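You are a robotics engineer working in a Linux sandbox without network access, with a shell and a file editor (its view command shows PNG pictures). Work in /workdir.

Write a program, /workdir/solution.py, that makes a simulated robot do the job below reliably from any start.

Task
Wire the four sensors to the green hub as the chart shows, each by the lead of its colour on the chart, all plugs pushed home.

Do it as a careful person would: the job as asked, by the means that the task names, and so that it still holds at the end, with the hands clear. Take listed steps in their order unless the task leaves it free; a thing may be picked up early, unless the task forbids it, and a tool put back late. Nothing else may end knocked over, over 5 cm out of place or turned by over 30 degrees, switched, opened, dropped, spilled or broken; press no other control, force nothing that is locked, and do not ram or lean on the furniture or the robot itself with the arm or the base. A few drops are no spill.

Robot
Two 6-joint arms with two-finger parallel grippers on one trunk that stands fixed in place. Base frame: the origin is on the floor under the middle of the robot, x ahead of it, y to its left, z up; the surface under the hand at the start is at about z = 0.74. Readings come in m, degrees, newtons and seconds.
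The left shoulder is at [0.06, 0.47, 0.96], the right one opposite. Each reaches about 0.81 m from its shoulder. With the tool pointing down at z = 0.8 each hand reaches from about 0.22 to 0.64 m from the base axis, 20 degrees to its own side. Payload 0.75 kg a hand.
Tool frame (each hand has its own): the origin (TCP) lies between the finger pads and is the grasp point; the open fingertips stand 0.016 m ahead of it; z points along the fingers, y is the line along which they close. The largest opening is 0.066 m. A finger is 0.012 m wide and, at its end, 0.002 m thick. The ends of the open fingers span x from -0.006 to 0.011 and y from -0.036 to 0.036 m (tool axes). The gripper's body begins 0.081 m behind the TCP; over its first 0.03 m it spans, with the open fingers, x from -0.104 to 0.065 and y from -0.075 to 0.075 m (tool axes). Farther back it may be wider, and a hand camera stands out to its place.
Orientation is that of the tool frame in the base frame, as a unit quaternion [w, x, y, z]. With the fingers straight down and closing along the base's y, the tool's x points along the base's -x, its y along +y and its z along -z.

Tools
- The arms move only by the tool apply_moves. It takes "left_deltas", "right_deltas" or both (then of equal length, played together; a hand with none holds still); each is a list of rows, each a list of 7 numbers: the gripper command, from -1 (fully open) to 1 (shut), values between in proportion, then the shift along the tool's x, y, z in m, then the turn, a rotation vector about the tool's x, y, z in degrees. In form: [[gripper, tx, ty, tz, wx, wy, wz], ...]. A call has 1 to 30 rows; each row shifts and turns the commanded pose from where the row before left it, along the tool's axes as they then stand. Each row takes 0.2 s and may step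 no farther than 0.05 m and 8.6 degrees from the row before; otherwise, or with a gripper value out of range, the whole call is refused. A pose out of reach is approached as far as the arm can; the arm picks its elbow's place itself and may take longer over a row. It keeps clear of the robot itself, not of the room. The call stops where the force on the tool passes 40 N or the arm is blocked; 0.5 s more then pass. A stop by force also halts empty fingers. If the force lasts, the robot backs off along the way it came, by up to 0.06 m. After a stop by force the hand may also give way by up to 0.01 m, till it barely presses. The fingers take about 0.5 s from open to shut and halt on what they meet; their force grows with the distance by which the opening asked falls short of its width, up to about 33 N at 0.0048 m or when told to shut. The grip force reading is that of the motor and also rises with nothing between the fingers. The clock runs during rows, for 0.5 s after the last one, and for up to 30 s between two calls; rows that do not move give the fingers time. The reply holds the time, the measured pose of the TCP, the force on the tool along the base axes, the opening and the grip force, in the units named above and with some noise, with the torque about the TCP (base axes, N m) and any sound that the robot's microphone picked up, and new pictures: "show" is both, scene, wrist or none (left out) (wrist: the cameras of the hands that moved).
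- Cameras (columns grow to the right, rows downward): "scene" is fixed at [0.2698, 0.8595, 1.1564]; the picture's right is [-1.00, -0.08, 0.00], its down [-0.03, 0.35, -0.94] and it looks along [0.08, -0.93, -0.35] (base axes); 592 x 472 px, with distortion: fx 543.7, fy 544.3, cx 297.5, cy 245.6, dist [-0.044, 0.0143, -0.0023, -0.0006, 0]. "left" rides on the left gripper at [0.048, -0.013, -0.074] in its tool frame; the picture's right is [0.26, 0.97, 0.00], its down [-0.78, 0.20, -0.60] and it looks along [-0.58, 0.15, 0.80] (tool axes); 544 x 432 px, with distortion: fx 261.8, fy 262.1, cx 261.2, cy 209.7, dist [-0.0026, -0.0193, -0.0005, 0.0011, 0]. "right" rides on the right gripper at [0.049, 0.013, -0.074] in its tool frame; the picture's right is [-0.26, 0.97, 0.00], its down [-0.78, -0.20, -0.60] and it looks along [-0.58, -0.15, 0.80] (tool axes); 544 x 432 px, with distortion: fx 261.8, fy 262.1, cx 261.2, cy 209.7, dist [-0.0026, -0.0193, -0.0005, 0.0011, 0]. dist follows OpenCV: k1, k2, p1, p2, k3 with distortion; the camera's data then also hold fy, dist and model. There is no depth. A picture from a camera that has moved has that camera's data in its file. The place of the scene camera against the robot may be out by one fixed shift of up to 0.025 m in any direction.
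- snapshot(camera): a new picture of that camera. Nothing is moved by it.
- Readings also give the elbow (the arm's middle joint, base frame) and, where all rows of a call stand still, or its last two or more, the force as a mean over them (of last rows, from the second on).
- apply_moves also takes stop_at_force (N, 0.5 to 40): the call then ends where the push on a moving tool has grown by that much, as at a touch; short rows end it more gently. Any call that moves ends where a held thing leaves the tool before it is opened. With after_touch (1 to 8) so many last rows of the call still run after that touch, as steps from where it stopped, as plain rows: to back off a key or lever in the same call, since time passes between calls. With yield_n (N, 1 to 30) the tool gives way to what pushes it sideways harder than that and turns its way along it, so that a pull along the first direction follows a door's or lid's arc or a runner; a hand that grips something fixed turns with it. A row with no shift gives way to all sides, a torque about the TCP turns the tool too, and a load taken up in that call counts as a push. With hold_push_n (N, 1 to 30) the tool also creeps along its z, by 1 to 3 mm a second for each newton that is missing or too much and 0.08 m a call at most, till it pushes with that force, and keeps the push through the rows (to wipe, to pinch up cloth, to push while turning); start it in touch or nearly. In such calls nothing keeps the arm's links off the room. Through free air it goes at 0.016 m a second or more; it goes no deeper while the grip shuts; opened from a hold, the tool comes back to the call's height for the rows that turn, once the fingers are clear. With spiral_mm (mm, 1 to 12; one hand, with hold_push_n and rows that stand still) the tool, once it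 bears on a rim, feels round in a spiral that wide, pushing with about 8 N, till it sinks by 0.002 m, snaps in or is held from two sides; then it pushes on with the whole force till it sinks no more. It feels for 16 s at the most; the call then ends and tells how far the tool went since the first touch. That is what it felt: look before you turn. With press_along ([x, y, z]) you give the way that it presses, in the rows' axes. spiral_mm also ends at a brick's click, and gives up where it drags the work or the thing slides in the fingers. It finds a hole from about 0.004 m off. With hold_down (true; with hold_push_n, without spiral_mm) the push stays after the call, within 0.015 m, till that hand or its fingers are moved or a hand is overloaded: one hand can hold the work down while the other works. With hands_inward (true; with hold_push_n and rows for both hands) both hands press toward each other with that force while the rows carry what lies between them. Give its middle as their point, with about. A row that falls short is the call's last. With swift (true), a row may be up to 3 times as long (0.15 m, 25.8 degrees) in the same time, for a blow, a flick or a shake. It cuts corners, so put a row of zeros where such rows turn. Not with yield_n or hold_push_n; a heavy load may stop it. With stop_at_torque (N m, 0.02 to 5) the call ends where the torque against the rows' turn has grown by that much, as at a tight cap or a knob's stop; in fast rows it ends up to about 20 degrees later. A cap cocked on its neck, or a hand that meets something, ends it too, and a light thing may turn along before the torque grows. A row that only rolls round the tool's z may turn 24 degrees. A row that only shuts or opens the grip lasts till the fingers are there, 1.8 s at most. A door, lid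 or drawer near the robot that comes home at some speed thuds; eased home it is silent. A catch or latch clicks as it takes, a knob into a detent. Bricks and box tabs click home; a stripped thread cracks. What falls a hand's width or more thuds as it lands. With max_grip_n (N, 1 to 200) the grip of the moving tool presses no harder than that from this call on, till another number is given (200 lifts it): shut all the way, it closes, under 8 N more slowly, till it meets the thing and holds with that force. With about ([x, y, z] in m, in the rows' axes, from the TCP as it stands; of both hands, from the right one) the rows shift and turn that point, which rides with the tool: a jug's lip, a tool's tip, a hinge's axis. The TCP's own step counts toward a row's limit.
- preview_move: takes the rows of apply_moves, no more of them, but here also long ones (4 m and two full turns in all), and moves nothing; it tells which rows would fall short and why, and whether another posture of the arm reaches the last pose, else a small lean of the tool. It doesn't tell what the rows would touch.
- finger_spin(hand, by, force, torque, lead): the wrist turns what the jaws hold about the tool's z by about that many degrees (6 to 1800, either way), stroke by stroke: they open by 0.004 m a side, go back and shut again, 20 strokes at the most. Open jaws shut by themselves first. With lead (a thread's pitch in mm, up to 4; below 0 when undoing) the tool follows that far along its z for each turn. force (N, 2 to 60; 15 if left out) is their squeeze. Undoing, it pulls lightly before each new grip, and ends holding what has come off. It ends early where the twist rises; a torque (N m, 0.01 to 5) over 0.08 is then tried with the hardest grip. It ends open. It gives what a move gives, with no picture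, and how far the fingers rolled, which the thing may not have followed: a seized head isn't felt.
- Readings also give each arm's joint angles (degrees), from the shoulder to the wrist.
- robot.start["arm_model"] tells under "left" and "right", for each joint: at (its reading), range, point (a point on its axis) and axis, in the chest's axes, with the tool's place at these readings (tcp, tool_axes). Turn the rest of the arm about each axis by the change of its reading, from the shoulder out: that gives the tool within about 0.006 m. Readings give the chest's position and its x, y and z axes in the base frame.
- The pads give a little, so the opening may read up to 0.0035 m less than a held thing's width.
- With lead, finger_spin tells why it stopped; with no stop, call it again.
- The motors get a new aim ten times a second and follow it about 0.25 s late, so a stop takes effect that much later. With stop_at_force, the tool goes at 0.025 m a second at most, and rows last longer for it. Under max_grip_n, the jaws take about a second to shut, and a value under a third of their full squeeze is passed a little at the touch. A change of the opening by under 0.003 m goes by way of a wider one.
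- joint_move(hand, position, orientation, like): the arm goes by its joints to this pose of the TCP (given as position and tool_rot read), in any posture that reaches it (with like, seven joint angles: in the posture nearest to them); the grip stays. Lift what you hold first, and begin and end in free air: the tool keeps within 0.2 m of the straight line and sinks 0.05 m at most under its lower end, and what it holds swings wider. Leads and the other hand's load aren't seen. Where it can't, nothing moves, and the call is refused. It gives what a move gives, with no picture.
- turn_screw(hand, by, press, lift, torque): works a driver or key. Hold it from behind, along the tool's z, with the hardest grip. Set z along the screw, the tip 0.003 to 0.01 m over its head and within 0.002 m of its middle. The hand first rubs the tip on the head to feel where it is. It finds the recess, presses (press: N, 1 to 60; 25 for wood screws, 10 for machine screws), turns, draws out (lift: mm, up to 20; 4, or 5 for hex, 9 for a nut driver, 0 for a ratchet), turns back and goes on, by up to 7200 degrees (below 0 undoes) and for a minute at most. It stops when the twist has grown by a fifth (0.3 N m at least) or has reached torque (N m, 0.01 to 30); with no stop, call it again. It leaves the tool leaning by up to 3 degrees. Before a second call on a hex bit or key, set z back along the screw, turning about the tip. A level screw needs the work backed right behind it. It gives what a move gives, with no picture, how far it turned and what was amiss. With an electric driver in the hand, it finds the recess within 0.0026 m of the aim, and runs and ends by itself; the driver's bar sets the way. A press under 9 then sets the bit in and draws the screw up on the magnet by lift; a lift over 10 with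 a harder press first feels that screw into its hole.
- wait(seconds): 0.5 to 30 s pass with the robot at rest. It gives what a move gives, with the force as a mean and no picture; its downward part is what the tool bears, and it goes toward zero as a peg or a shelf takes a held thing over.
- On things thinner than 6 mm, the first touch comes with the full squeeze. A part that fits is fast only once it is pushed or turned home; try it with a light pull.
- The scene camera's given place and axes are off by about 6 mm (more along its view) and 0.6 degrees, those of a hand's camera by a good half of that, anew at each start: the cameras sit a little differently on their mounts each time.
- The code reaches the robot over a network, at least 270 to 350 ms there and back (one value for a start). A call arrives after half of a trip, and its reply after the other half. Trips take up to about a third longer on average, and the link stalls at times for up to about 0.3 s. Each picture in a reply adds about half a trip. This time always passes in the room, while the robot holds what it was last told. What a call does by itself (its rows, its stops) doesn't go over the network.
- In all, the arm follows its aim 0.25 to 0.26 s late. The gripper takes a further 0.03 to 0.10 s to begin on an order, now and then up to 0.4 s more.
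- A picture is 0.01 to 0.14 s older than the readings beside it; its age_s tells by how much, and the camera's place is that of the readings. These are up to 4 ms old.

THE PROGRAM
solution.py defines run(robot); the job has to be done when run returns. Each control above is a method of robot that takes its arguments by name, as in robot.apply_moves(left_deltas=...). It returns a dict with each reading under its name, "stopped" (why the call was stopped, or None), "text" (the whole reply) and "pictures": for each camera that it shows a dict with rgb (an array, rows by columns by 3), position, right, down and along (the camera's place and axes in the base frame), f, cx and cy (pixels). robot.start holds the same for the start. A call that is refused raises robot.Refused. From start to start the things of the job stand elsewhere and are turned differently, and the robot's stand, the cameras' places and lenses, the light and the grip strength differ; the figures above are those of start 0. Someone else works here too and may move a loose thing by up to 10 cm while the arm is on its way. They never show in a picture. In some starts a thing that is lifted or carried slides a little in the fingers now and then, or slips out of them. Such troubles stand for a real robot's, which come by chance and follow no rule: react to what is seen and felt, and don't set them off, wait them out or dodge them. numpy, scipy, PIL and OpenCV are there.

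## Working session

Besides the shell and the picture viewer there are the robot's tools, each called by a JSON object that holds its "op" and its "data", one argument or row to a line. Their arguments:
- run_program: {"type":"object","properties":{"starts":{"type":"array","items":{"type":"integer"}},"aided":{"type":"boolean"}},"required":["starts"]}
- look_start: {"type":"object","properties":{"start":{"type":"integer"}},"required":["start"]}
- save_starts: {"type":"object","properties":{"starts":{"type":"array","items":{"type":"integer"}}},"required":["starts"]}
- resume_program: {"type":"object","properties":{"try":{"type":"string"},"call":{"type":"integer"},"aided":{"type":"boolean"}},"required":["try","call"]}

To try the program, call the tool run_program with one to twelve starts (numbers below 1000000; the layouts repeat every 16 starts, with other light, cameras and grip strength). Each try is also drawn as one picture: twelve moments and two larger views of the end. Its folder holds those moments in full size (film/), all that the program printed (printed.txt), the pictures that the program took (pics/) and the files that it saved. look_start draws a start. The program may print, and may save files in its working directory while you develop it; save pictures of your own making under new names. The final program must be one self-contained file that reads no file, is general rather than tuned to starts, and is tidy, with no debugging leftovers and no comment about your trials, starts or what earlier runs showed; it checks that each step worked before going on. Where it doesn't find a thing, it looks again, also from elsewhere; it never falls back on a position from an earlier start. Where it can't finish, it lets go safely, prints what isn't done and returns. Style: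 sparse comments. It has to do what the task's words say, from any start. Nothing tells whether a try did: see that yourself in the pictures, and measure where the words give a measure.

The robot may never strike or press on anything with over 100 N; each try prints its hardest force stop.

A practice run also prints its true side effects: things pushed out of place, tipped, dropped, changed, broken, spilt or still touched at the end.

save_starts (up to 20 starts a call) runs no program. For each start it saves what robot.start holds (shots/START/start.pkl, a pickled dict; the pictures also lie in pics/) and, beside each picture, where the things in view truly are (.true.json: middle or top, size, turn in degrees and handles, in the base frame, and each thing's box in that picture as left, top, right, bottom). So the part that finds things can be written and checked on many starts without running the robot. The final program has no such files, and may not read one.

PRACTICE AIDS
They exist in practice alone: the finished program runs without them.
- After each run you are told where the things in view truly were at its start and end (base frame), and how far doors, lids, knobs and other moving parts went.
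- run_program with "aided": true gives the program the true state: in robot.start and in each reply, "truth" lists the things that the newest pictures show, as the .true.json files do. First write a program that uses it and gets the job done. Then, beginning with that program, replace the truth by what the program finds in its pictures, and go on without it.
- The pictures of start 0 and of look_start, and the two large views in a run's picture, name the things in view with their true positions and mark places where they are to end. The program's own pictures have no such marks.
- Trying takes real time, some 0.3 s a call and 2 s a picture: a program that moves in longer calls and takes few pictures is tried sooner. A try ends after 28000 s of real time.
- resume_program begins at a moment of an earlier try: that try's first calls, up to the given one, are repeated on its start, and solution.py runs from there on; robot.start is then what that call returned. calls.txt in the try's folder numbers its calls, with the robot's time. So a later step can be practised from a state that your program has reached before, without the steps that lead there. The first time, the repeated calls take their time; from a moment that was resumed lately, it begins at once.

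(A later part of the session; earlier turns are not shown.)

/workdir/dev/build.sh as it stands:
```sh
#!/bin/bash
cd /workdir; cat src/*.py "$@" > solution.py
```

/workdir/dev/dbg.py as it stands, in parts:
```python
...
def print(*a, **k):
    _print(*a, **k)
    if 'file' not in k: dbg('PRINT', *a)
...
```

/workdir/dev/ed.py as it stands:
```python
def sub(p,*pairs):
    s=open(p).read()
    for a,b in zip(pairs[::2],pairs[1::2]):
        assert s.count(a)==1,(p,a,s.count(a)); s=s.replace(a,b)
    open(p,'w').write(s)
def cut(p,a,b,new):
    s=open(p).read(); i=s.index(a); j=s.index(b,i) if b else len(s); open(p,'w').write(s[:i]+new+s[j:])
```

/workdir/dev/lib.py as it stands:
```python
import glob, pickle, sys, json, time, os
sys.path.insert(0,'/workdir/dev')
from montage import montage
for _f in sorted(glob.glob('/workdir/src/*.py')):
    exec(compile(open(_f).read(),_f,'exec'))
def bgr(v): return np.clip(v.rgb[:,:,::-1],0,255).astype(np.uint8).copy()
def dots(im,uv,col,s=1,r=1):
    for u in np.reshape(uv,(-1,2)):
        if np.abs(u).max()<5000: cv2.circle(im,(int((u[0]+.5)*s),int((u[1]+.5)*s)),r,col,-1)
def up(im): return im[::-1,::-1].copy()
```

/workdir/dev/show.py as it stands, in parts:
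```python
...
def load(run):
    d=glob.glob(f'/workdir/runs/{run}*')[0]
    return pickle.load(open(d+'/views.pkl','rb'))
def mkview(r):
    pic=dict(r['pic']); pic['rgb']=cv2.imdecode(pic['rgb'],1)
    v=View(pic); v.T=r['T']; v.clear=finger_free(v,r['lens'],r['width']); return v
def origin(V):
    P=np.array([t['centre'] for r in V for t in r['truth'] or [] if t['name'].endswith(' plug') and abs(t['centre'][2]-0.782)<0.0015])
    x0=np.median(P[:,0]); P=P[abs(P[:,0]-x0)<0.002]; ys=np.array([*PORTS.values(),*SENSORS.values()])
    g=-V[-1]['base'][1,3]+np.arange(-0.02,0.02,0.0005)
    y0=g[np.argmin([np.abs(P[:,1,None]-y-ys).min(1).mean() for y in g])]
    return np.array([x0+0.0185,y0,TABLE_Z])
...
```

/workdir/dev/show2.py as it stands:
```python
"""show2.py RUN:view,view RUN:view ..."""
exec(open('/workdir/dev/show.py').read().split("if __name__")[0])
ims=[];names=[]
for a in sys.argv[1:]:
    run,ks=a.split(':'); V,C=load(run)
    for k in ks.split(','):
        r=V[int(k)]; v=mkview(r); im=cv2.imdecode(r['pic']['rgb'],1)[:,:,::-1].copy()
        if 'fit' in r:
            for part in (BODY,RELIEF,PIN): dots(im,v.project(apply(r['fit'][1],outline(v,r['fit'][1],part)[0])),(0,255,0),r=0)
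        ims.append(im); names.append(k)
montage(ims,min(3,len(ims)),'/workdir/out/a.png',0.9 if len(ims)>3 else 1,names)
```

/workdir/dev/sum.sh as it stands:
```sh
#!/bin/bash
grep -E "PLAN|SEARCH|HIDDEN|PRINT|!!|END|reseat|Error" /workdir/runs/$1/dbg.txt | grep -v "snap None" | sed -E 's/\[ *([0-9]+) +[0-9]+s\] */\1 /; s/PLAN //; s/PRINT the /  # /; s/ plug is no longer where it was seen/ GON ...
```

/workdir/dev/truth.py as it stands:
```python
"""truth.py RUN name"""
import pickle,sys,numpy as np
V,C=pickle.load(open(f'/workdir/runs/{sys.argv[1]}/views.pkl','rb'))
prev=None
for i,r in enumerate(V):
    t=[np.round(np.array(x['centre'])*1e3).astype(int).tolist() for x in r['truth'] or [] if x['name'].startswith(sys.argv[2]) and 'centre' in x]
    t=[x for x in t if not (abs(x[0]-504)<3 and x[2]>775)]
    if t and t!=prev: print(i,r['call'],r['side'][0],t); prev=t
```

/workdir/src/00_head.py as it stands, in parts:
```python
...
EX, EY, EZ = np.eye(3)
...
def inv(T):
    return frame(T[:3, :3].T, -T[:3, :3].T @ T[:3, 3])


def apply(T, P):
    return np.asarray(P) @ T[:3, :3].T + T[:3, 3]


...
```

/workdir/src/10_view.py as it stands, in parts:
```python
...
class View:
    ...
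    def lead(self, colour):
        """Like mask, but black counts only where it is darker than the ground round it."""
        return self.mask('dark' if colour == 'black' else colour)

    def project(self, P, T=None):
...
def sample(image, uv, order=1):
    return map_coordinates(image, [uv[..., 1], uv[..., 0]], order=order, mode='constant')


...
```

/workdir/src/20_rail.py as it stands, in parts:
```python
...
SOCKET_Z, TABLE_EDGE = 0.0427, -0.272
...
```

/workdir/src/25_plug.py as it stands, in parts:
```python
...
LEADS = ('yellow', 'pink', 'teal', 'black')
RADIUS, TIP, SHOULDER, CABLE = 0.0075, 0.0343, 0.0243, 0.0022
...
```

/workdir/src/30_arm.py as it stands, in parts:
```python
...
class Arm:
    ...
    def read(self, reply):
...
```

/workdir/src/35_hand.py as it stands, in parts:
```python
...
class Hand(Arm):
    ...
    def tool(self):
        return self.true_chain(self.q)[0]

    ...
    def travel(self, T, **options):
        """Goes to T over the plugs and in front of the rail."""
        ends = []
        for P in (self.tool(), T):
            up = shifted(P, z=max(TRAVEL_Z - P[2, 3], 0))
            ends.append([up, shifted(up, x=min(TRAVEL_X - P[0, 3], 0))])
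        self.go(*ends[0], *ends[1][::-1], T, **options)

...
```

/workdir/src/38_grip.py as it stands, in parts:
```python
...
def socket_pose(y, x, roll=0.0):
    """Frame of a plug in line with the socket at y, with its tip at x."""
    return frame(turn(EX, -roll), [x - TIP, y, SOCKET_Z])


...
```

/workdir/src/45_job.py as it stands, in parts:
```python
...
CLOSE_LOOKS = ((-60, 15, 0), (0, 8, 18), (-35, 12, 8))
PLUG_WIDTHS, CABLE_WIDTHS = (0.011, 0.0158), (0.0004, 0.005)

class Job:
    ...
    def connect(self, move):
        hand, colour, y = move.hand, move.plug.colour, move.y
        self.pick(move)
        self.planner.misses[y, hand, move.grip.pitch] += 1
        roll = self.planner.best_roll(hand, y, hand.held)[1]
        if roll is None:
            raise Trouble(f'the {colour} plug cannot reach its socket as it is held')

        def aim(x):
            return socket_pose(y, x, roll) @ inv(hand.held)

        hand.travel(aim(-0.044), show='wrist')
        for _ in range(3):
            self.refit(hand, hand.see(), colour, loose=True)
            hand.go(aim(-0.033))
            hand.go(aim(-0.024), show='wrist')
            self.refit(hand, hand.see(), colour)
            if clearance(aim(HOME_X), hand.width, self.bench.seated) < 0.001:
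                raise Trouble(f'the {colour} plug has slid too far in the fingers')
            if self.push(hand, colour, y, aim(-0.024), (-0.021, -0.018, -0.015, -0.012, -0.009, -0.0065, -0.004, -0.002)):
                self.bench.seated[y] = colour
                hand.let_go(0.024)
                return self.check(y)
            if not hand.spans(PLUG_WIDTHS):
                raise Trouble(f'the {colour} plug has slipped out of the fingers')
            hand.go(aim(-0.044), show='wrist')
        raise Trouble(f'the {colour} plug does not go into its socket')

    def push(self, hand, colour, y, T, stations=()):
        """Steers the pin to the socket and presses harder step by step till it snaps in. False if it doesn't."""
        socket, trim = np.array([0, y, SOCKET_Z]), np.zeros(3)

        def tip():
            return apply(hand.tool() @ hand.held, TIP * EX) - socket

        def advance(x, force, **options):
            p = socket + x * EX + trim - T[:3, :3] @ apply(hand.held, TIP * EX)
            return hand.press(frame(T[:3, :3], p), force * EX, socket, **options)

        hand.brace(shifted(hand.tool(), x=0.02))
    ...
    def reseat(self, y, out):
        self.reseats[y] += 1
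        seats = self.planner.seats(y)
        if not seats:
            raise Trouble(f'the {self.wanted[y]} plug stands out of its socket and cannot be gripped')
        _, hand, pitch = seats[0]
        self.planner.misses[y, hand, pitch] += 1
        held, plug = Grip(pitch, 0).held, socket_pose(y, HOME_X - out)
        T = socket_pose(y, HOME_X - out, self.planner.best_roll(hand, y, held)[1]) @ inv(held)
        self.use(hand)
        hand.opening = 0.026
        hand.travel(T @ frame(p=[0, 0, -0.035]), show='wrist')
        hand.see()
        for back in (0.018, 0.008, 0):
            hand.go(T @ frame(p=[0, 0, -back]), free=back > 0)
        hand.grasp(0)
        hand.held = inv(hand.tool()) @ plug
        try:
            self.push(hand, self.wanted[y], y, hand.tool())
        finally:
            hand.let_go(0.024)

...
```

```bash
cd /workdir && cat > /tmp/t.py <<'E'
exec(open('/workdir/dev/show.py').read().split("if __name__")[0])
import os
from collections import defaultdict
S=defaultdict(list)
for d in sorted(glob.glob('/workdir/runs/0[12]*_start*')):
    run=os.path.basename(d)
    if int(run[:3])<19: continue
    V,C=load(run); o=origin(V)
    for k,r in enumerate(V):
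        if 'fit' not in r or r['edges'] is None: continue
        c,T=r['fit']; tip=apply(T,TIP*EX)
        show=run=='022_start54' and 59<=k<=83
        if not (-0.007<tip[0]<-0.001 or show): continue
        P=[t for t in r['truth'] if t['name']==c+' plug']
        if not P: continue
        mid=apply(T,[0.0058,0,0]); t=min(P,key=lambda t:np.linalg.norm(t['centre']-o-mid)); p=t['centre']-o
        if np.linalg.norm(p-mid)>0.01: continue
        ok=any('snap' in str(x[2].get('heard')) for x in C[r['call']:r['call']+9])
        el=np.degrees(T[2,0])
        if not show: S[c,ok].append((90-t['tilt'],el))
        if show or not ok: print(run,k,c,r['side'],((p-mid)*1e3).round(1),'pitch',round(np.degrees(np.arctan2(r['held'][2,0], -r['held'][0,0]))),'el',el.round(1),'tilt',t['tilt'],t.get('foot_top_z'),t['yaw'])
for k in sorted(S): a=np.array(S[k]); print(k,len(a),np.bincount(np.abs(a[:,0]).astype(int)),a[:,1].mean().round(1),a[:,1].std().round(1))
E
python3 /tmp/t.py
```

```text
019_start43 115 teal right [-1.7 -0.   0.6] pitch 14 el 2.0 tilt 89 [0.774, 0.792] -89.0
020_start48 161 yellow right [-1.2 -0.2 -0.4] pitch 8 el 2.4 tilt 88 [0.772, 0.794] 95.0
022_start53 121 teal left [-1.5 -0.2  0.2] pitch 22 el -0.4 tilt 85 [0.77, 0.796] 95.0
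022_start53 125 teal left [-1.8 -0.6 -0.6] pitch 23 el -0.0 tilt 87 [0.77, 0.795] 93.0
022_start53 129 teal left [-0.6  0.1 -0.5] pitch 23 el 0.3 tilt 87 [0.77, 0.794] 93.0
022_start54 59 yellow right [-1.3  0.2  0.8] pitch 10 el 2.2 tilt 90 [0.784, 0.799] -111.0
022_start54 60 yellow right [-1.   0.3  1. ] pitch 8 el 0.3 tilt 87 [0.773, 0.794] 71.0
022_start54 61 yellow right [-1.2  0.6  1. ] pitch 7 el 0.3 tilt 87 [0.774, 0.795] 71.0
022_start54 62 yellow right [-0.6  0.6  0.8] pitch 7 el 0.5 tilt 87 [0.773, 0.794] 68.0
022_start54 63 yellow right [-1.   0.5  0.1] pitch 6 el 2.2 tilt 87 [0.772, 0.792] 69.0
022_start54 64 yellow right [-1.   0.1  0.7] pitch 5 el -0.5 tilt 85 [0.771, 0.793] 57.0
022_start54 65 yellow right [-1.   0.9  0.8] pitch 5 el -0.1 tilt 85 [0.773, 0.795] 59.0
022_start54 66 yellow right [-1.   0.2  0.5] pitch 5 el -0.2 tilt 85 [0.772, 0.794] 59.0
022_start54 67 yellow right [-1.9  0.1  0. ] pitch 5 el 1.9 tilt 85 [0.772, 0.794] 59.0
022_start54 68 yellow right [-1.1  0.5  1.3] pitch 3 el 0.1 tilt 83 [0.771, 0.795] 51.0
022_start54 69 yellow right [-1.5  0.9  0.5] pitch 3 el 0.3 tilt 84 [0.771, 0.794] 54.0
022_start54 70 yellow right [-1.1  0.2  1.2] pitch 3 el -0.3 tilt 83 [0.772, 0.796] 53.0
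022_start54 71 yellow right [-1.2  0.4  0.7] pitch 3 el 1.3 tilt 83 [0.772, 0.796] 53.0
022_start54 75 yellow right [-0.6  1.3  2.3] pitch 18 el -4.3 tilt 79 [0.788, 0.814] -51.0
022_start54 76 yellow right [-2.4  0.5  1.6] pitch 22 el -0.4 tilt 84 [0.773, 0.795] -25.0
022_start54 77 yellow right [-1.9  0.7  0.2] pitch 22 el 1.0 tilt 84 [0.774, 0.795] -21.0
022_start54 78 yellow right [-1.9  0.3  0.4] pitch 21 el -0.2 tilt 83 [0.772, 0.795] -20.0
022_start54 79 yellow right [-2.4  0.2  0. ] pitch 21 el 0.0 tilt 83 [0.772, 0.795] -21.0
022_start54 80 yellow right [-1.7  0.5  0.3] pitch 21 el -1.6 tilt 83 [0.772, 0.795] -21.0
022_start54 81 yellow right [-2.2  0.4  0.6] pitch 23 el -0.3 tilt 84 [0.772, 0.794] -25.0
022_start54 82 yellow right [-1.1  0.5 -0. ] pitch 23 el 0.6 tilt 84 [0.773, 0.794] -26.0
022_start54 83 yellow right [-1.5  0.7 -0.1] pitch 22 el 0.6 tilt 84 [0.772, 0.793] -26.0
022_start55 30 black right [-4.   1.3  3.7] pitch 7 el -2.5 tilt 78 [0.773, 0.801] -171.0
('black', False) 1 [0 0 0 0 0 0 0 0 0 0 0 0 1] -2.5 0.0
('black', True) 35 [ 8 14  6  2  1  3  1] 0.3 0.6
('pink', True) 44 [13 22  6  3] 0.3 0.6
('teal', False) 4 [0 1 0 2 0 1] 0.5 0.9
('teal', True) 43 [ 5 18 14  4  2] 0.9 0.6
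('yellow', False) 1 [0 0 1] 2.4 0.0
('yellow', True) 41 [ 2 11 16  8  4] 1.0 0.7
```

```bash
cd /workdir && cat > /tmp/t.py <<'E'
exec(open('/workdir/dev/show.py').read().split("if __name__")[0])
import os
res=[]
for d in sorted(glob.glob('/workdir/runs/0[12]*_start*')):
    run=os.path.basename(d)
    if int(run[:3])<17: continue
    V,C=load(run)
    for k,r in enumerate(V):
        if 'fit' not in r or V[k-1]['held'] is not None: continue
        c,T=r['fit']; v=mkview(r); T=r['tool']@r['held']
        uv=v.project(apply(T,[(x,y,0.005) for x in np.linspace(0.017,0.024,8) for y in np.linspace(-0.004,0.004,7)]))
        m=v.lead(c)*v.clear*(v.sat<0.3 if c=='black' else v.sat>0.5)
        res.append((round(float(sample(m,uv).mean()),2),c,run,k))
for c in LEADS: print(sorted([r for r in res if r[1]==c])[::-1][:7], sum(r[1]==c for r in res))
E
python3 /tmp/t.py
```

```text
[(0.59, 'yellow', '022_start51', 48), (0.21, 'yellow', '020_start50', 92), (0.17, 'yellow', '019_start43', 62), (0.16, 'yellow', '017_start38', 70), (0.15, 'yellow', '020_start50', 96), (0.11, 'yellow', '019_start40', 83), (0.09, 'yellow', '018_start37', 53)] 67
[(0.0, 'pink', '022_start57', 96), (0.0, 'pink', '022_start57', 14), (0.0, 'pink', '022_start56', 38), (0.0, 'pink', '022_start56', 26), (0.0, 'pink', '022_start55', 94), (0.0, 'pink', '022_start55', 14), (0.0, 'pink', '022_start54', 115)] 65
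[(0.77, 'teal', '021_start48', 51), (0.42, 'teal', '022_start53', 117), (0.31, 'teal', '020_start45', 65), (0.16, 'teal', '018_start37', 334), (0.07, 'teal', '022_start56', 120), (0.07, 'teal', '021_start52', 131), (0.07, 'teal', '019_start43', 111)] 74
[(0.57, 'black', '019_start43', 32), (0.56, 'black', '021_start52', 196), (0.45, 'black', '022_start55', 26), (0.38, 'black', '020_start45', 97), (0.2, 'black', '022_start53', 176), (0.17, 'black', '019_start41', 25), (0.15, 'black', '022_start55', 86)] 62
```

```bash
cd /workdir && python3 dev/show2.py 022_start51:48 021_start48:51 020_start45:65 020_start50:92 019_start43:32 021_start52:196
```

```text
(no output)
```

View /workdir/out/a.png

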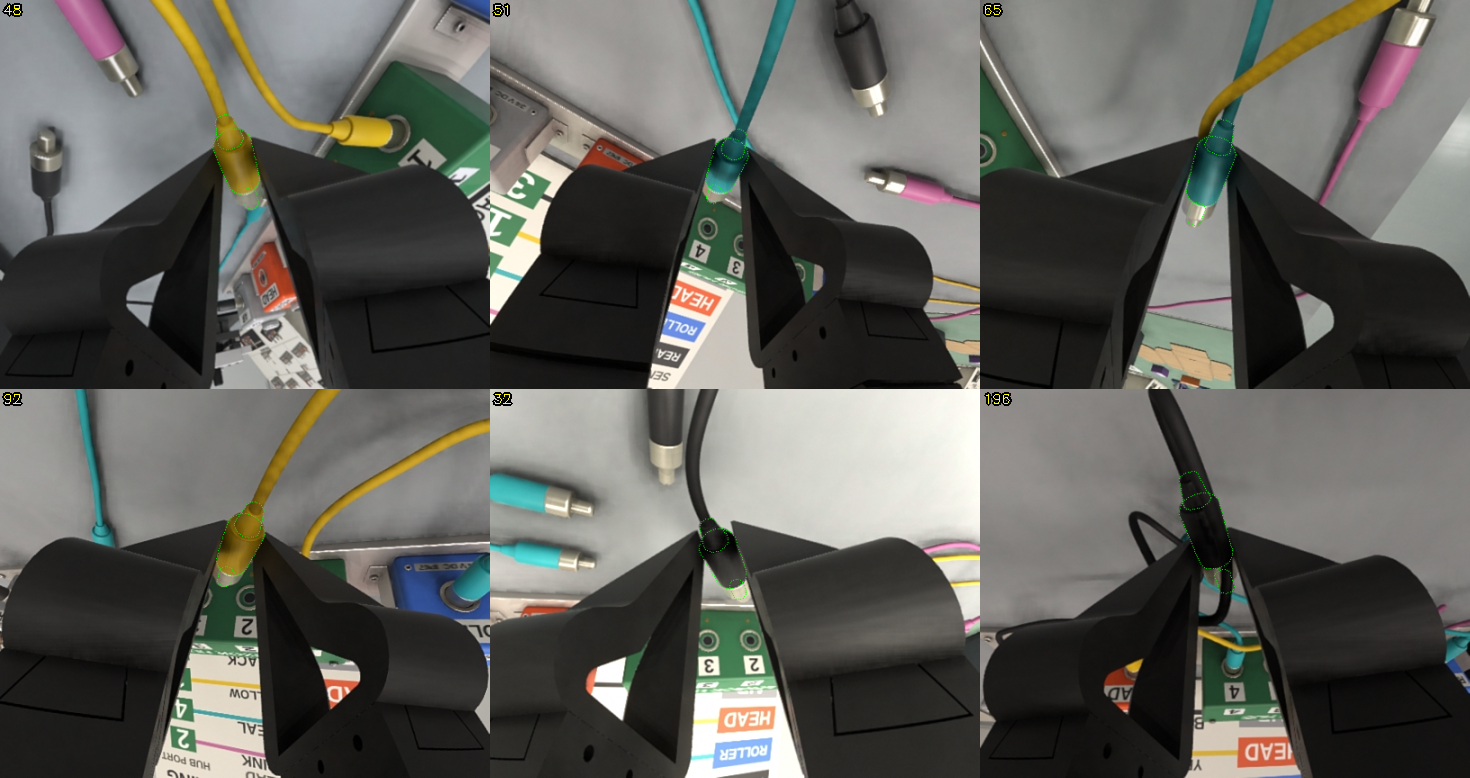

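```bash
cd /workdir && cat > /tmp/e.py <<'E'
exec(open('/workdir/dev/ed.py').read())
sub('src/45_job.py',
"""        def aim(x):
            return socket_pose(y, x, roll) @ inv(hand.held)

        hand.travel(aim(-0.044), show='wrist')
        for _ in range(3):
""","""        def aim(x):
            return socket_pose(y, x, roll) @ inv(hand.held)

        hand.travel(aim(-0.044), show='wrist')
        # The pictures tell the pin's height least well, so further tries aim a little above and below.
        for lift in (0, 0.0015, -0.0015, 0.003):
""",
"if self.push(hand, colour, y, aim(-0.024), (-0.021, -0.018, -0.015, -0.012, -0.009, -0.0065, -0.004, -0.002)):",
"if self.push(hand, colour, np.array([0, y, SOCKET_Z + lift]), aim(-0.024), APPROACH):",
"    def push(self, hand, colour, y, T, stations=()):", "    def push(self, hand, colour, socket, T, stations=()):",
"        socket, trim = np.array([0, y, SOCKET_Z]), np.zeros(3)\n", "        trim = np.zeros(3)\n",
"self.push(hand, self.wanted[y], y, hand.tool())", "self.push(hand, self.wanted[y], np.array([0, y, SOCKET_Z]), hand.tool())",
"PLUG_WIDTHS, CABLE_WIDTHS =", "# Where the pin's tip halts on its way to the socket, to be steered.\nAPPROACH = (-0.021, -0.018, -0.015, -0.012, -0.009, -0.0065, -0.004, -0.002)\nPLUG_WIDTHS, CABLE_WIDTHS =")
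E
python3 /tmp/e.py && dev/build.sh dev/dbg.py && dev/sum.sh 022_start51 90; grep -B3 "a cable lies" runs/022_start51/dbg.txt | grep -c . ; awk '/view/{v=$0} /a cable lies/{print v}' runs/022_start51/dbg.txt | cut -c1-40
```

```text
16 connect l pink -104,206 h-91 f0 y255 p18 r0 a0 o28
46 SEARCH pink 0
52 connect r black -159,35 h109 f0 y-255 p18 r0 a-4 o28
82 SEARCH black 0
85 connect l yellow -51,71 h-122 f0 y63 p10 r-18 a0 o20
114 SEARCH yellow 0
115 connect r yellow -96,55 h-60 f0 y-155 p18 r-10 a0 o28
144 connect r teal -81,-58 h90 f0 y155 p26 r0 a0 o28
173 SEARCH teal 0
174 tug r teal -34,-40 h42 f0 y-63 
188 SEARCH teal 0
189 connect r teal -68,-98 h-5 f0 y-63 p18 r0 a0 o28
216 tug l pink -160,79 h-59 f0 y21 
230 connect l pink -118,136 h-57 f0 y21 p18 r0 a0 o28
257 connect r black -169,-23 h78 f0 y-21 p10 r-10 a0 o28
272 PRINT a cable lies across the black plug
273 connect r black -167,-23 h75 f3 y-21 p10 r-18 a-4 o28
285 PRINT a cable lies across the black plug
286 relay r black -166,-24 h75 f6 y-21 p10 r-18 a-4 o28
293   # fingers did not close on the black plug alone
296 tug l black -162,-25 h73 f7 y-21 
298   # black cable cannot be gripped
299 connect r black -162,-25 h73 f7 y-21 p10 r-18 a0 o28
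307   # fingers did not close on the black plug alone
308 connect r black -164,-20 h69 f8 y-21 p10 r-18 a0 o20
320 PRINT a cable lies across the black plug
321 tug l black -161,-21 h71 f11 y-21 
323   # black cable cannot be gripped
324 relay l black -161,-21 h71 f11 y-21 p-12 r-10 a0 o28
336 PRINT a cable lies across the black plug
337 tug l black -162,-24 h72 f14 y-21 
346   # fingers do not hold the black cable alone
349 relay l black -162,-24 h72 f14 y-21 p2 r0 a8 o28
354   # black GONE
355 connect r black -152,-25 h74 f0 y-21 p18 r0 a0 o28
361   # black GONE
362 SEARCH black 1
370 HIDDEN black [-146.1  -13.     7.5] h80 el0
371 tug r black -146,-13 h80 f0H y-21 
385 connect r black -111,-83 h45 f0 y-21 p10 r0 a0 o28
397 PRINT a cable lies across the black plug
398 tug r black -112,-86 h52 f3 y-21 
410 relay r black -132,-151 h56 f0 y-21 p10 r0 a-4 o28
417   # fingers did not close on the black plug alone
420 tug r black -125,-150 h56 f1 y-21 
432 relay r black -88,-196 h47 f0 y-21 p-12 r0 a4 o28
445 connect r black -83,-35 h21 f0 y-21 p26 r0 a-4 o28
473 reseat
501 PRINT All eight plugs are home.
501 END
24
[268  774s]    view 90 right edges False
[281  803s]    view 94 right edges False
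[316  908s]    view 105 right edges Fals
[332  961s]    view 110 left edges False
[393 1143s]    view 135 right edges 70 c
```

```bash
cd /workdir && python3 dev/show2.py 022_start51:88,89,90,105,110,135
```

```text
(no output)
```

View /workdir/out/a.png

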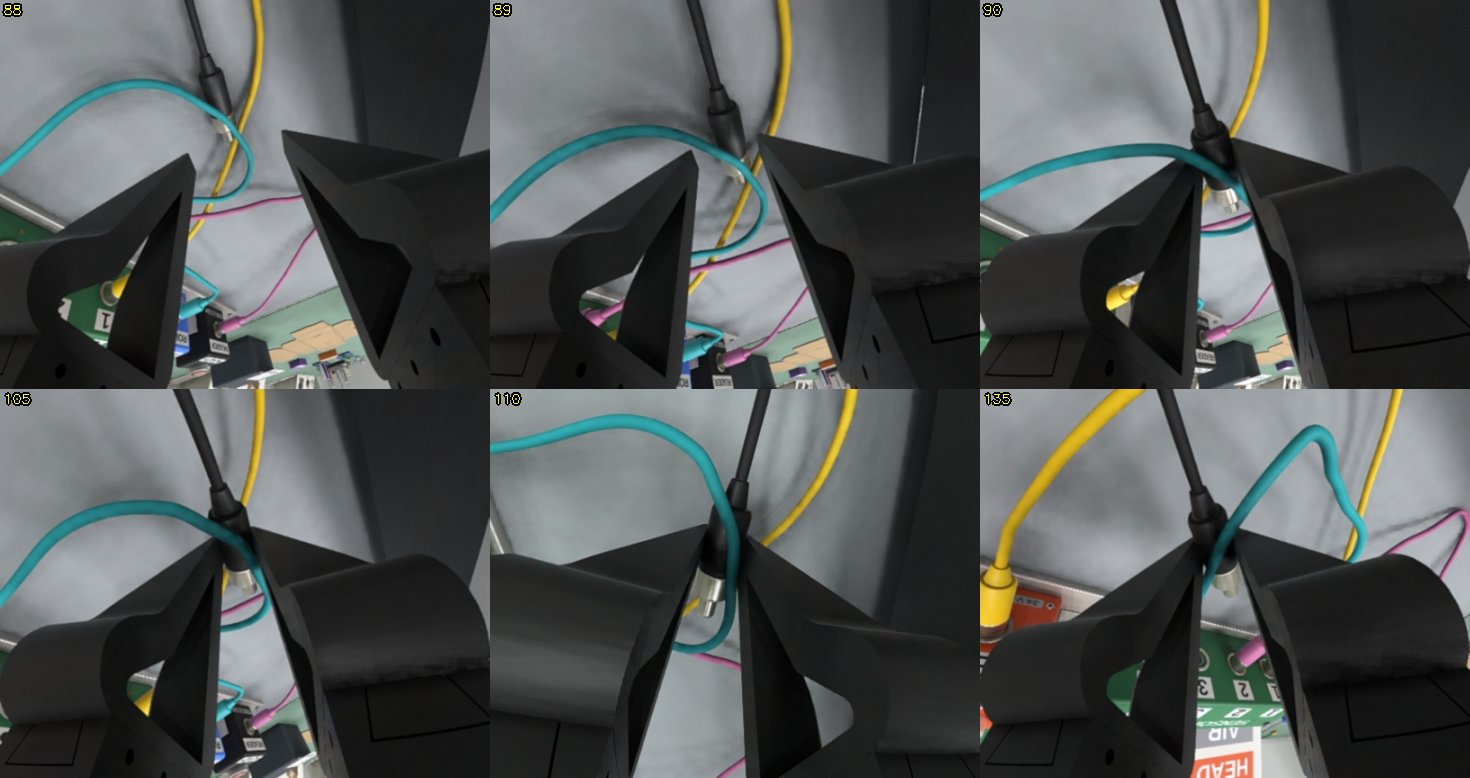

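{"op": "run_program", "data": {
  "starts": [58,59,60,61,62,63,64,65],
  "aided": true
}}

```text
start 58: the program ran to its end; ended at 969 s after 343 calls; force stops 1, the hardest at 40 N; side effects: none; picture: runs/023_start58/film.png
truly, at the start (base frame, m): pink lead middle [0.333, 0.222, 0.743]; pink plug middle [0.307, 0.088, 0.748], turned 179.0 degrees; pink plug middle [0.355, 0.087, 0.748], turned 1.0 degrees; teal lead middle [0.426, -0.108, 0.743]; teal plug middle [0.388, 0.023, 0.748], turned -172.0 degrees; teal plug middle [0.438, 0.029, 0.748], turned 2.0 degrees; yellow lead middle [0.422, 0.285, 0.743]; yellow plug middle [0.401, 0.15, 0.748], turned 8.0 degrees; yellow plug middle [0.449, 0.151, 0.748], turned 2.0 degrees; black lead middle [0.333, -0.133, 0.743]; black plug middle [0.284, -0.001, 0.748], turned -166.0 degrees; black plug middle [0.334, -0.001, 0.748], turned -169.0 degrees
truly, at the end (base frame, m): pink lead middle [0.385, 0.178, 0.76]; pink plug middle [0.504, 0.061, 0.782], turned -100.0 degrees; pink plug middle [0.504, 0.295, 0.781], turned -105.0 degrees; teal lead middle [0.382, 0.082, 0.761]; teal plug middle [0.504, 0.194, 0.782], turned -86.0 degrees; teal plug middle [0.504, -0.024, 0.782], turned 92.0 degrees; yellow lead middle [0.427, -0.005, 0.814]; yellow plug middle [0.504, -0.115, 0.782], turned 90.0 degrees; yellow plug middle [0.504, 0.103, 0.782], turned 95.0 degrees; black lead middle [0.406, -0.099, 0.765]; black plug middle [0.504, -0.215, 0.782], turned -94.0 degrees; black plug middle [0.504, 0.019, 0.783], turned 101.0 degrees; trial cell middle [0.399, -0.504, 0.756], turned -90.0 degrees; trial cell middle [0.399, -0.546, 0.756], turned -90.0 degrees; round lot divider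 middle [0.399, -0.588, 0.756], turned -90.0 degrees; sliding gripper head middle [0.555, -0.518, 0.828], slid to 0.0 (shut 0.0, open 0.149)
truly, parts that move: sliding gripper head slides from 0 (shut) to 149 (open) mm: 0 at the start, 0 to 0 on the way, 0 at the end; brown mailer right inner wall turns from 90 (shut) to 0 (open) degrees: -0 at the start, -0 to -0 on the way, -0 at the end
the yellow plug is no longer where it was seen
All eight plugs are home.

start 59: the program ran to its end; ended at 1530 s after 516 calls; force stops 1, the hardest at 40 N; side effects: none; picture: runs/023_start59/film.png
truly, at the start (base frame, m): pink lead middle [0.375, 0.071, 0.744]; pink plug middle [0.295, -0.042, 0.748], turned 155.0 degrees; pink plug middle [0.34, -0.059, 0.747], turned 159.0 degrees; teal lead middle [0.403, -0.377, 0.743]; teal plug middle [0.404, -0.24, 0.748], turned 169.0 degrees; teal plug middle [0.451, -0.249, 0.748], turned -6.0 degrees; yellow lead middle [0.449, 0.144, 0.745]; yellow plug middle [0.438, 0.011, 0.747], turned 4.0 degrees; yellow plug middle [0.478, 0.01, 0.747], turned 4.0 degrees; black lead middle [0.413, -0.268, 0.744]; black plug middle [0.407, -0.156, 0.748], turned -156.0 degrees; black plug middle [0.451, -0.136, 0.748], turned -159.0 degrees; sliding gripper head middle [0.555, -0.668, 0.828], slid to 0.0 (shut 0.0, open 0.149); trial cell middle [0.399, -0.654, 0.756], turned -90.0 degrees; trial cell middle [0.399, -0.696, 0.756], turned -90.0 degrees; wiring chart middle [0.767, -0.177, 0.873], turned -103.0 degrees
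truly, at the end (base frame, m): pink lead middle [0.39, 0.03, 0.774]; pink plug middle [0.504, -0.089, 0.783], turned -89.0 degrees; pink plug middle [0.504, 0.144, 0.782], turned -91.0 degrees; teal lead middle [0.385, -0.052, 0.757]; teal plug middle [0.504, 0.045, 0.782], turned 112.0 degrees; teal plug middle [0.504, -0.172, 0.781], turned -55.0 degrees; yellow lead middle [0.457, -0.127, 0.774]; yellow plug middle [0.504, -0.046, 0.781], turned 94.0 degrees; yellow plug middle [0.504, -0.265, 0.782], turned -92.0 degrees; black lead middle [0.397, -0.222, 0.76]; black plug middle [0.504, -0.365, 0.782], turned -99.0 degrees; trial cell middle [0.399, -0.654, 0.756], turned -90.0 degrees; trial cell middle [0.399, -0.696, 0.756], turned -90.0 degrees; sliding gripper head middle [0.555, -0.668, 0.828], slid to 0.0 (shut 0.0, open 0.149); round lot divider middle [0.399, -0.738, 0.756], turned -90.0 degrees
truly, parts that move: sliding gripper head slides from 0 (shut) to 149 (open) mm: 0 at the start, 0 to 0 on the way, 0 at the end; brown mailer right inner wall turns from 90 (shut) to 0 (open) degrees: -0 at the start, -0 to -0 on the way, -0 at the end; brown mailer right front ear turns from 90 (shut) to 0 (open) degrees: -0 at the start, -0 to -0 on the way, -0 at the end; brown mailer right outer wall turns from 90 (shut) to 0 (open) degrees: -0 at the start, -0 to -0 on the way, -0 at the end; brown mailer right back ear turns from 90 (shut) to 0 (open) degrees: 0 at the start, 0 to 0 on the way, 0 at the end
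the black plug does not sit well in the fingers
the teal plug is no longer where it was seen
the fingers did not close on the teal plug alone
the teal plug is no longer where it was seen
the fingers do not hold the teal cable alone
the fingers do not hold the teal cable alone
the teal plug is not in its socket
a cable lies across the black plug
All eight plugs are home.

start 60: the program ran to its end; ended at 929 s after 317 calls; force stops 0; side effects: none; picture: runs/023_start60/film.png
truly, at the start (base frame, m): pink lead middle [0.271, 0.283, 0.743]; pink plug middle [0.294, 0.148, 0.747], turned -160.0 degrees; pink plug middle [0.339, 0.165, 0.747], turned -160.0 degrees; teal lead middle [0.359, -0.193, 0.744]; teal plug middle [0.403, -0.063, 0.748], turned -25.0 degrees; teal plug middle [0.443, -0.086, 0.747], turned -29.0 degrees; yellow lead middle [0.462, 0.186, 0.743]; yellow plug middle [0.387, 0.074, 0.748], turned -26.0 degrees; yellow plug middle [0.43, 0.052, 0.748], turned -27.0 degrees; black lead middle [0.309, -0.205, 0.744]; black plug middle [0.278, -0.07, 0.748], turned -178.0 degrees; black plug middle [0.322, -0.072, 0.748], turned -176.0 degrees
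truly, at the end (base frame, m): pink lead middle [0.385, 0.127, 0.761]; pink plug middle [0.504, 0.011, 0.782], turned 91.0 degrees; pink plug middle [0.504, 0.245, 0.782], turned -91.0 degrees; teal lead middle [0.417, -0.012, 0.771]; teal plug middle [0.504, 0.144, 0.782], turned -87.0 degrees; teal plug middle [0.504, -0.073, 0.782], turned -91.0 degrees; yellow lead middle [0.392, -0.071, 0.766]; yellow plug middle [0.504, -0.164, 0.782], turned -88.0 degrees; yellow plug middle [0.504, 0.053, 0.782], turned 91.0 degrees; black lead middle [0.387, -0.136, 0.762]; black plug middle [0.504, -0.031, 0.783], turned 93.0 degrees; black plug middle [0.504, -0.265, 0.782], turned 91.0 degrees; trial cell middle [0.399, -0.554, 0.756], turned -90.0 degrees; trial cell middle [0.399, -0.596, 0.756], turned -90.0 degrees; sliding gripper head middle [0.555, -0.568, 0.828], slid to 0.0 (shut 0.0, open 0.149); round lot divider middle [0.399, -0.638, 0.756], turned -90.0 degrees
truly, parts that move: sliding gripper head slides from 0 (shut) to 149 (open) mm: 0 at the start, 0 to 0 on the way, 0 at the end; brown mailer right inner wall turns from 90 (shut) to 0 (open) degrees: -0 at the start, -0 to -0 on the way, -0 at the end; brown mailer right wall top turns from 90 (shut) to 0 (open) degrees: -0 at the start, -0 to -0 on the way, -0 at the end
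the teal plug does not sit well in the fingers
the black plug is no longer where it was seen
All eight plugs are home.

start 61: the program ran to its end; ended at 951 s after 344 calls; force stops 0; side effects: none; picture: runs/023_start61/film.png
truly, at the start (base frame, m): pink lead middle [0.267, 0.176, 0.742]; pink plug middle [0.291, 0.042, 0.747], turned -159.0 degrees; pink plug middle [0.336, 0.059, 0.747], turned -159.0 degrees; teal lead middle [0.382, -0.235, 0.743]; teal plug middle [0.4, -0.099, 0.748], turned 162.0 degrees; teal plug middle [0.445, -0.114, 0.748], turned -17.0 degrees; yellow lead middle [0.484, 0.207, 0.743]; yellow plug middle [0.427, 0.1, 0.748], turned -38.0 degrees; yellow plug middle [0.465, 0.07, 0.748], turned -37.0 degrees; black lead middle [0.381, -0.165, 0.747]; black plug middle [0.3, -0.06, 0.748], turned -145.0 degrees; black plug middle [0.34, -0.033, 0.748], turned -145.0 degrees
truly, at the end (base frame, m): pink lead middle [0.385, 0.128, 0.762]; pink plug middle [0.504, 0.011, 0.782], turned -115.0 degrees; pink plug middle [0.504, 0.245, 0.782], turned -91.0 degrees; teal lead middle [0.424, 0.026, 0.786]; teal plug middle [0.504, 0.145, 0.782], turned -86.0 degrees; teal plug middle [0.504, -0.074, 0.781], turned 85.0 degrees; yellow lead middle [0.403, -0.09, 0.764]; yellow plug middle [0.504, -0.164, 0.782], turned 88.0 degrees; yellow plug middle [0.504, 0.054, 0.782], turned 88.0 degrees; black lead middle [0.401, -0.159, 0.77]; black plug middle [0.504, -0.031, 0.782], turned 88.0 degrees; black plug middle [0.504, -0.265, 0.782], turned -94.0 degrees; trial cell middle [0.399, -0.554, 0.756], turned -90.0 degrees; trial cell middle [0.399, -0.596, 0.756], turned -90.0 degrees; sliding gripper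 head middle [0.555, -0.568, 0.828], slid to 0.0 (shut 0.0, open 0.149); round lot divider middle [0.399, -0.638, 0.756], turned -90.0 degrees
truly, parts that move: sliding gripper head slides from 0 (shut) to 149 (open) mm: 0 at the start, 0 to 0 on the way, 0 at the end; brown mailer right inner wall turns from 90 (shut) to 0 (open) degrees: -0 at the start, -0 to -0 on the way, -0 at the end; brown mailer right front ear turns from 90 (shut) to 0 (open) degrees: -0 at the start, -0 to -0 on the way, -0 at the end
the fingers did not close on the teal cable alone
All eight plugs are home.

start 62: the program ran to its end; ended at 1373 s after 420 calls; force stops 1, the hardest at 40 N; side effects: sw yellow lead b is still touched; sw yellow lead is still touched; picture: runs/023_start62/film.png
truly, at the start (base frame, m): pink lead middle [0.297, 0.186, 0.743]; pink plug middle [0.276, 0.051, 0.748], turned -179.0 degrees; pink plug middle [0.324, 0.052, 0.748], turned 3.0 degrees; teal lead middle [0.462, -0.186, 0.743]; teal plug middle [0.396, -0.07, 0.748], turned -157.0 degrees; teal plug middle [0.44, -0.051, 0.748], turned 25.0 degrees; yellow lead middle [0.42, 0.273, 0.743]; yellow plug middle [0.431, 0.137, 0.748], turned 21.0 degrees; yellow plug middle [0.477, 0.149, 0.748], turned 15.0 degrees; black lead middle [0.369, -0.287, 0.743]; black plug middle [0.289, -0.177, 0.748], turned -155.0 degrees; black plug middle [0.332, -0.156, 0.748], turned -155.0 degrees
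truly, at the end (base frame, m): pink lead middle [0.401, 0.146, 0.772]; pink plug middle [0.504, 0.011, 0.782], turned 96.0 degrees; pink plug middle [0.504, 0.245, 0.782], turned -97.0 degrees; teal lead middle [0.383, 0.039, 0.766]; teal plug middle [0.504, 0.145, 0.782], turned -150.0 degrees; teal plug middle [0.504, -0.073, 0.782], turned 78.0 degrees; yellow lead middle [0.251, 0.338, 0.788]; yellow plug middle [0.249, 0.327, 0.549], turned -126.0 degrees; yellow plug middle [0.308, 0.314, 0.963], turned -124.0 degrees; black lead middle [0.385, -0.148, 0.764]; black plug middle [0.504, -0.031, 0.782], turned -100.0 degrees; black plug middle [0.504, -0.265, 0.782], turned -86.0 degrees; trial cell middle [0.399, -0.554, 0.756], turned -90.0 degrees; trial cell middle [0.399, -0.596, 0.756], turned -90.0 degrees; sliding gripper head middle [0.555, -0.568, 0.828], slid to 0.0 (shut 0.0, open 0.149); address label middle [0.572, 0.54, 0.815], turned -90.0 degrees
truly, parts that move: sliding gripper head slides from 0 (shut) to 149 (open) mm: 0 at the start, 0 to 0 on the way, 0 at the end; brown mailer right inner wall turns from 90 (shut) to 0 (open) degrees: -0 at the start, -0 to -0 on the way, -0 at the end; brown mailer right front ear turns from 90 (shut) to 0 (open) degrees: -0 at the start, -0 to -0 on the way, -0 at the end; brown mailer right wall top turns from 90 (shut) to 0 (open) degrees: -0 at the start, -0 to -0 on the way, -0 at the end
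the black plug is no longer where it was seen
the yellow plug is no longer where it was seen
a cable lies across the yellow plug
the fingers do not hold the yellow cable alone
the yellow cable is not where it was seen
the left hand was stopped: stopped in row 25 (left hand): the force on the tool passed its limit at 40 N (the readings are from after the stop); the commanded pose is now the measured one
the yellow plug is not in its socket
the yellow cable cannot be gripped
the yellow plug is no longer where it was seen
the yellow plug is no longer where it was seen
the yellow cable is not where it was seen
the yellow cable cannot be gripped
the yellow plug is no longer where it was seen
the yellow plug is no longer where it was seen
the yellow plug is no longer where it was seen
the yellow plug is no longer where it was seen
the yellow cable cannot be gripped
Not done: the yellow lead is not plugged into the orange sensor.
Not done: the yellow lead is not plugged into hub port 1.

start 63: the program ran to its end; ended at 901 s after 305 calls; force stops 0; side effects: none; picture: runs/023_start63/film.png
truly, at the start (base frame, m): pink lead middle [0.346, 0.176, 0.745]; pink plug middle [0.308, 0.045, 0.748], turned 167.0 degrees; pink plug middle [0.331, 0.046, 0.747], turned 164.0 degrees; teal lead middle [0.474, -0.175, 0.743]; teal plug middle [0.408, -0.062, 0.748], turned -149.0 degrees; teal plug middle [0.449, -0.038, 0.748], turned 31.0 degrees; yellow lead middle [0.377, 0.181, 0.744]; yellow plug middle [0.443, 0.061, 0.748], turned -141.0 degrees; yellow plug middle [0.455, 0.076, 0.748], turned 25.0 degrees; black lead middle [0.279, -0.218, 0.743]; black plug middle [0.298, -0.083, 0.748], turned -18.0 degrees; black plug middle [0.344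, -0.097, 0.748], turned -15.0 degrees; wiring chart middle [0.791, -0.072, 0.873], turned -92.0 degrees
truly, at the end (base frame, m): pink lead middle [0.385, 0.123, 0.761]; pink plug middle [0.504, 0.012, 0.782], turned 88.0 degrees; pink plug middle [0.504, 0.245, 0.782], turned -90.0 degrees; teal lead middle [0.388, 0.022, 0.763]; teal plug middle [0.504, 0.144, 0.782], turned 95.0 degrees; teal plug middle [0.504, -0.073, 0.782], turned 94.0 degrees; yellow lead middle [0.389, -0.031, 0.764]; yellow plug middle [0.504, -0.164, 0.782], turned -92.0 degrees; yellow plug middle [0.504, 0.054, 0.781], turned 99.0 degrees; black lead middle [0.385, -0.147, 0.762]; black plug middle [0.504, -0.031, 0.782], turned 91.0 degrees; black plug middle [0.504, -0.265, 0.782], turned -86.0 degrees; trial cell middle [0.399, -0.554, 0.756], turned -90.0 degrees; trial cell middle [0.399, -0.596, 0.756], turned -90.0 degrees; sliding gripper head middle [0.555, -0.568, 0.828], slid to 0.0 (shut 0.0, open 0.149); round lot divider middle [0.399, -0.638, 0.756], turned -90.0 degrees
truly, parts that move: sliding gripper head slides from 0 (shut) to 149 (open) mm: 0 at the start, 0 to 0 on the way, 0 at the end; brown mailer right inner wall turns from 90 (shut) to 0 (open) degrees: -0 at the start, -0 to -0 on the way, -0 at the end; brown mailer right outer wall turns from 90 (shut) to 0 (open) degrees: -0 at the start, -0 to -0 on the way, -0 at the end; brown mailer right wall top turns from 90 (shut) to 0 (open) degrees: -0 at the start, -0 to -0 on the way, -0 at the end; brown mailer right front ear turns from 90 (shut) to 0 (open) degrees: -0 at the start, -0 to -0 on the way, -0 at the end
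the right hand was stopped: stopped in row 7 (right hand): the held thing left the tool; the commanded pose is now the measured one
the black plug is no longer where it was seen
All eight plugs are home.

start 64: the program ran to its end; ended at 1023 s after 352 calls; force stops 0; side effects: none; picture: runs/023_start64/film.png
truly, at the start (base frame, m): pink lead middle [0.291, 0.34, 0.743]; pink plug middle [0.3, 0.204, 0.748], turned -167.0 degrees; pink plug middle [0.346, 0.216, 0.748], turned 26.0 degrees; teal lead middle [0.475, -0.114, 0.743]; teal plug middle [0.409, -0.006, 0.748], turned -143.0 degrees; teal plug middle [0.447, 0.023, 0.748], turned 38.0 degrees; yellow lead middle [0.375, 0.243, 0.743]; yellow plug middle [0.384, 0.107, 0.748], turned 16.0 degrees; yellow plug middle [0.43, 0.118, 0.748], turned 15.0 degrees; black lead middle [0.263, -0.176, 0.742]; black plug middle [0.305, -0.046, 0.747], turned -28.0 degrees; black plug middle [0.347, -0.069, 0.747], turned -28.0 degrees; wiring chart middle [0.748, -0.023, 0.873], turned -96.0 degrees
truly, at the end (base frame, m): pink lead middle [0.385, 0.226, 0.762]; pink plug middle [0.504, 0.111, 0.782], turned -91.0 degrees; pink plug middle [0.503, 0.345, 0.782], turned -87.0 degrees; teal lead middle [0.382, 0.138, 0.762]; teal plug middle [0.504, 0.245, 0.782], turned -94.0 degrees; teal plug middle [0.504, 0.027, 0.782], turned 97.0 degrees; yellow lead middle [0.41, 0.05, 0.767]; yellow plug middle [0.504, -0.065, 0.782], turned 88.0 degrees; yellow plug middle [0.504, 0.153, 0.782], turned -90.0 degrees; black lead middle [0.385, -0.049, 0.765]; black plug middle [0.504, 0.069, 0.783], turned -96.0 degrees; black plug middle [0.504, -0.165, 0.782], turned -92.0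 degrees; trial cell middle [0.399, -0.454, 0.756], turned -90.0 degrees; trial cell middle [0.399, -0.496, 0.756], turned -90.0 degrees; round lot divider middle [0.399, -0.538, 0.756], turned -90.0 degrees; sliding gripper head middle [0.555, -0.468, 0.828], slid to 0.0 (shut 0.0, open 0.149)
truly, parts that move: sliding gripper head slides from 0 (shut) to 149 (open) mm: 0 at the start, 0 to 0 on the way, 0 at the end
the black plug is no longer where it was seen
the black plug is no longer where it was seen
All eight plugs are home.

start 65: the program ran to its end; ended at 887 s after 324 calls; force stops 0; side effects: none; picture: runs/023_start65/film.png
truly, at the start (base frame, m): pink lead middle [0.302, 0.199, 0.743]; pink plug middle [0.303, 0.062, 0.748], turned -170.0 degrees; pink plug middle [0.35, 0.071, 0.748], turned 13.0 degrees; teal lead middle [0.463, -0.201, 0.743]; teal plug middle [0.396, -0.083, 0.748], turned -159.0 degrees; teal plug middle [0.44, -0.066, 0.748], turned 22.0 degrees; yellow lead middle [0.401, 0.147, 0.743]; yellow plug middle [0.408, 0.011, 0.748], turned 20.0 degrees; yellow plug middle [0.455, 0.022, 0.748], turned 14.0 degrees; black lead middle [0.288, -0.264, 0.743]; black plug middle [0.295, -0.128, 0.748], turned 166.0 degrees; black plug middle [0.342, -0.139, 0.748], turned 165.0 degrees
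truly, at the end (base frame, m): pink lead middle [0.385, 0.08, 0.761]; pink plug middle [0.504, 0.195, 0.782], turned -93.0 degrees; teal lead middle [0.384, -0.018, 0.761]; teal plug middle [0.504, 0.095, 0.781], turned -81.0 degrees; teal plug middle [0.504, -0.123, 0.782], turned -93.0 degrees; yellow lead middle [0.383, -0.105, 0.762]; yellow plug middle [0.504, -0.214, 0.782], turned 88.0 degrees; yellow plug middle [0.504, 0.003, 0.783], turned 87.0 degrees; black lead middle [0.385, -0.199, 0.763]; black plug middle [0.504, -0.081, 0.782], turned -102.0 degrees; black plug middle [0.504, -0.315, 0.782], turned -86.0 degrees; trial cell middle [0.399, -0.604, 0.756], turned -90.0 degrees; address label middle [0.572, 0.49, 0.815], turned -90.0 degrees; trial cell middle [0.399, -0.646, 0.756], turned -90.0 degrees; sliding gripper head middle [0.555, -0.618, 0.828], slid to 0.0 (shut 0.0, open 0.149); round lot divider middle [0.399, -0.688, 0.756], turned -90.0 degrees
truly, parts that move: sliding gripper head slides from 0 (shut) to 149 (open) mm: 0 at the start, 0 to 0 on the way, 0 at the end; brown mailer right inner wall turns from 90 (shut) to 0 (open) degrees: -0 at the start, -0 to -0 on the way, -0 at the end; brown mailer right front ear turns from 90 (shut) to 0 (open) degrees: -0 at the start, -0 to -0 on the way, -0 at the end; brown mailer right outer wall turns from 90 (shut) to 0 (open) degrees: -0 at the start, -0 to -0 on the way, -0 at the end
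the yellow plug cannot be gripped where it lies now
the yellow cable is not where it was seen
the black plug is no longer where it was seen
All eight plugs are home.
```

```bash
cd /workdir && dev/sum.sh 023_start62 80 | awk '$1>=130 && $1<=330'; python3 dev/truth.py 023_start62 "yellow plug" | awk '$2>=200' | cut -c1-70 | head -24
```

```text
143 relay l yellow -92,154 h-76 f0 y-155 p-12 r0 a8 o28
156 connect r yellow -130,31 h-34 f0 y-155 p18 r-10 a0 o28
198 SEARCH yellow 0
199 relay r teal -100,-10 h53 f0 y155 p2 r0 a0 o28
212 connect l teal -139,26 h27 f0 y155 p18 r0 a-4 o24
241 connect r black -228,-156 h85 f0 y-21 p26 r0 a0 o28
244   # black GONE
245 connect r black -268,-135 h108 f0 y-21 p26 r0 a0 o28
273 connect l yellow -47,140 h46 f0 y63 p10 r18 a-4 o28
276   # yellow GONE
277 connect l yellow -107,213 h61 f0 y63 p18 r0 a0 o20
289 PRINT a cable lies across the yellow plug
290 tug l yellow -110,207 h56 f3 y63 
298   # fingers do not hold the yellow cable alone
299 tug l yellow -111,206 h57 f3 y63 
303   # yellow cable is not where it was seen
304 SEARCH yellow 1
305 !! None stopped in row 25 (left hand): the force on the tool passed its limi
305   # left hand was stopped: stopped in row 25 (left hand): the force on the t
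306 !! pop None
316   # yellow plug is not in its socket
318 tug l yellow -67,268 h42 f0 y63 
321   # yellow cable cannot be gripped
322 SEARCH yellow 2
330 HIDDEN yellow [-189.2  191.2    7.5] h123 el0
73 212 r [[477, 132, 748]]
76 222 l [[476, 131, 752]]
77 223 l [[461, 228, 755]]
78 225 l [[467, 227, 755]]
79 228 l [[470, 227, 755]]
80 232 l [[474, 228, 755]]
81 241 l [[415, 216, 749]]
82 244 r [[412, 214, 748]]
91 273 r [[412, 213, 748]]
92 276 l [[415, 211, 748]]
93 277 l [[417, 208, 749]]
94 278 l [[413, 207, 748]]
95 281 l [[414, 207, 748]]
96 285 l [[414, 204, 793]]
97 290 l [[415, 202, 748]]
98 291 l [[413, 201, 748]]
99 294 l [[410, 202, 748]]
100 298 l [[428, 176, 754]]
101 299 l [[443, 137, 813]]
102 300 l [[426, 141, 813]]
103 303 l [[421, 143, 755]]
104 304 l [[430, 136, 810]]
105 306 l [[405, -77, 748], [360, 211, 898]]
106 307 l [[405, -77, 748], [439, 210, 802]]
```

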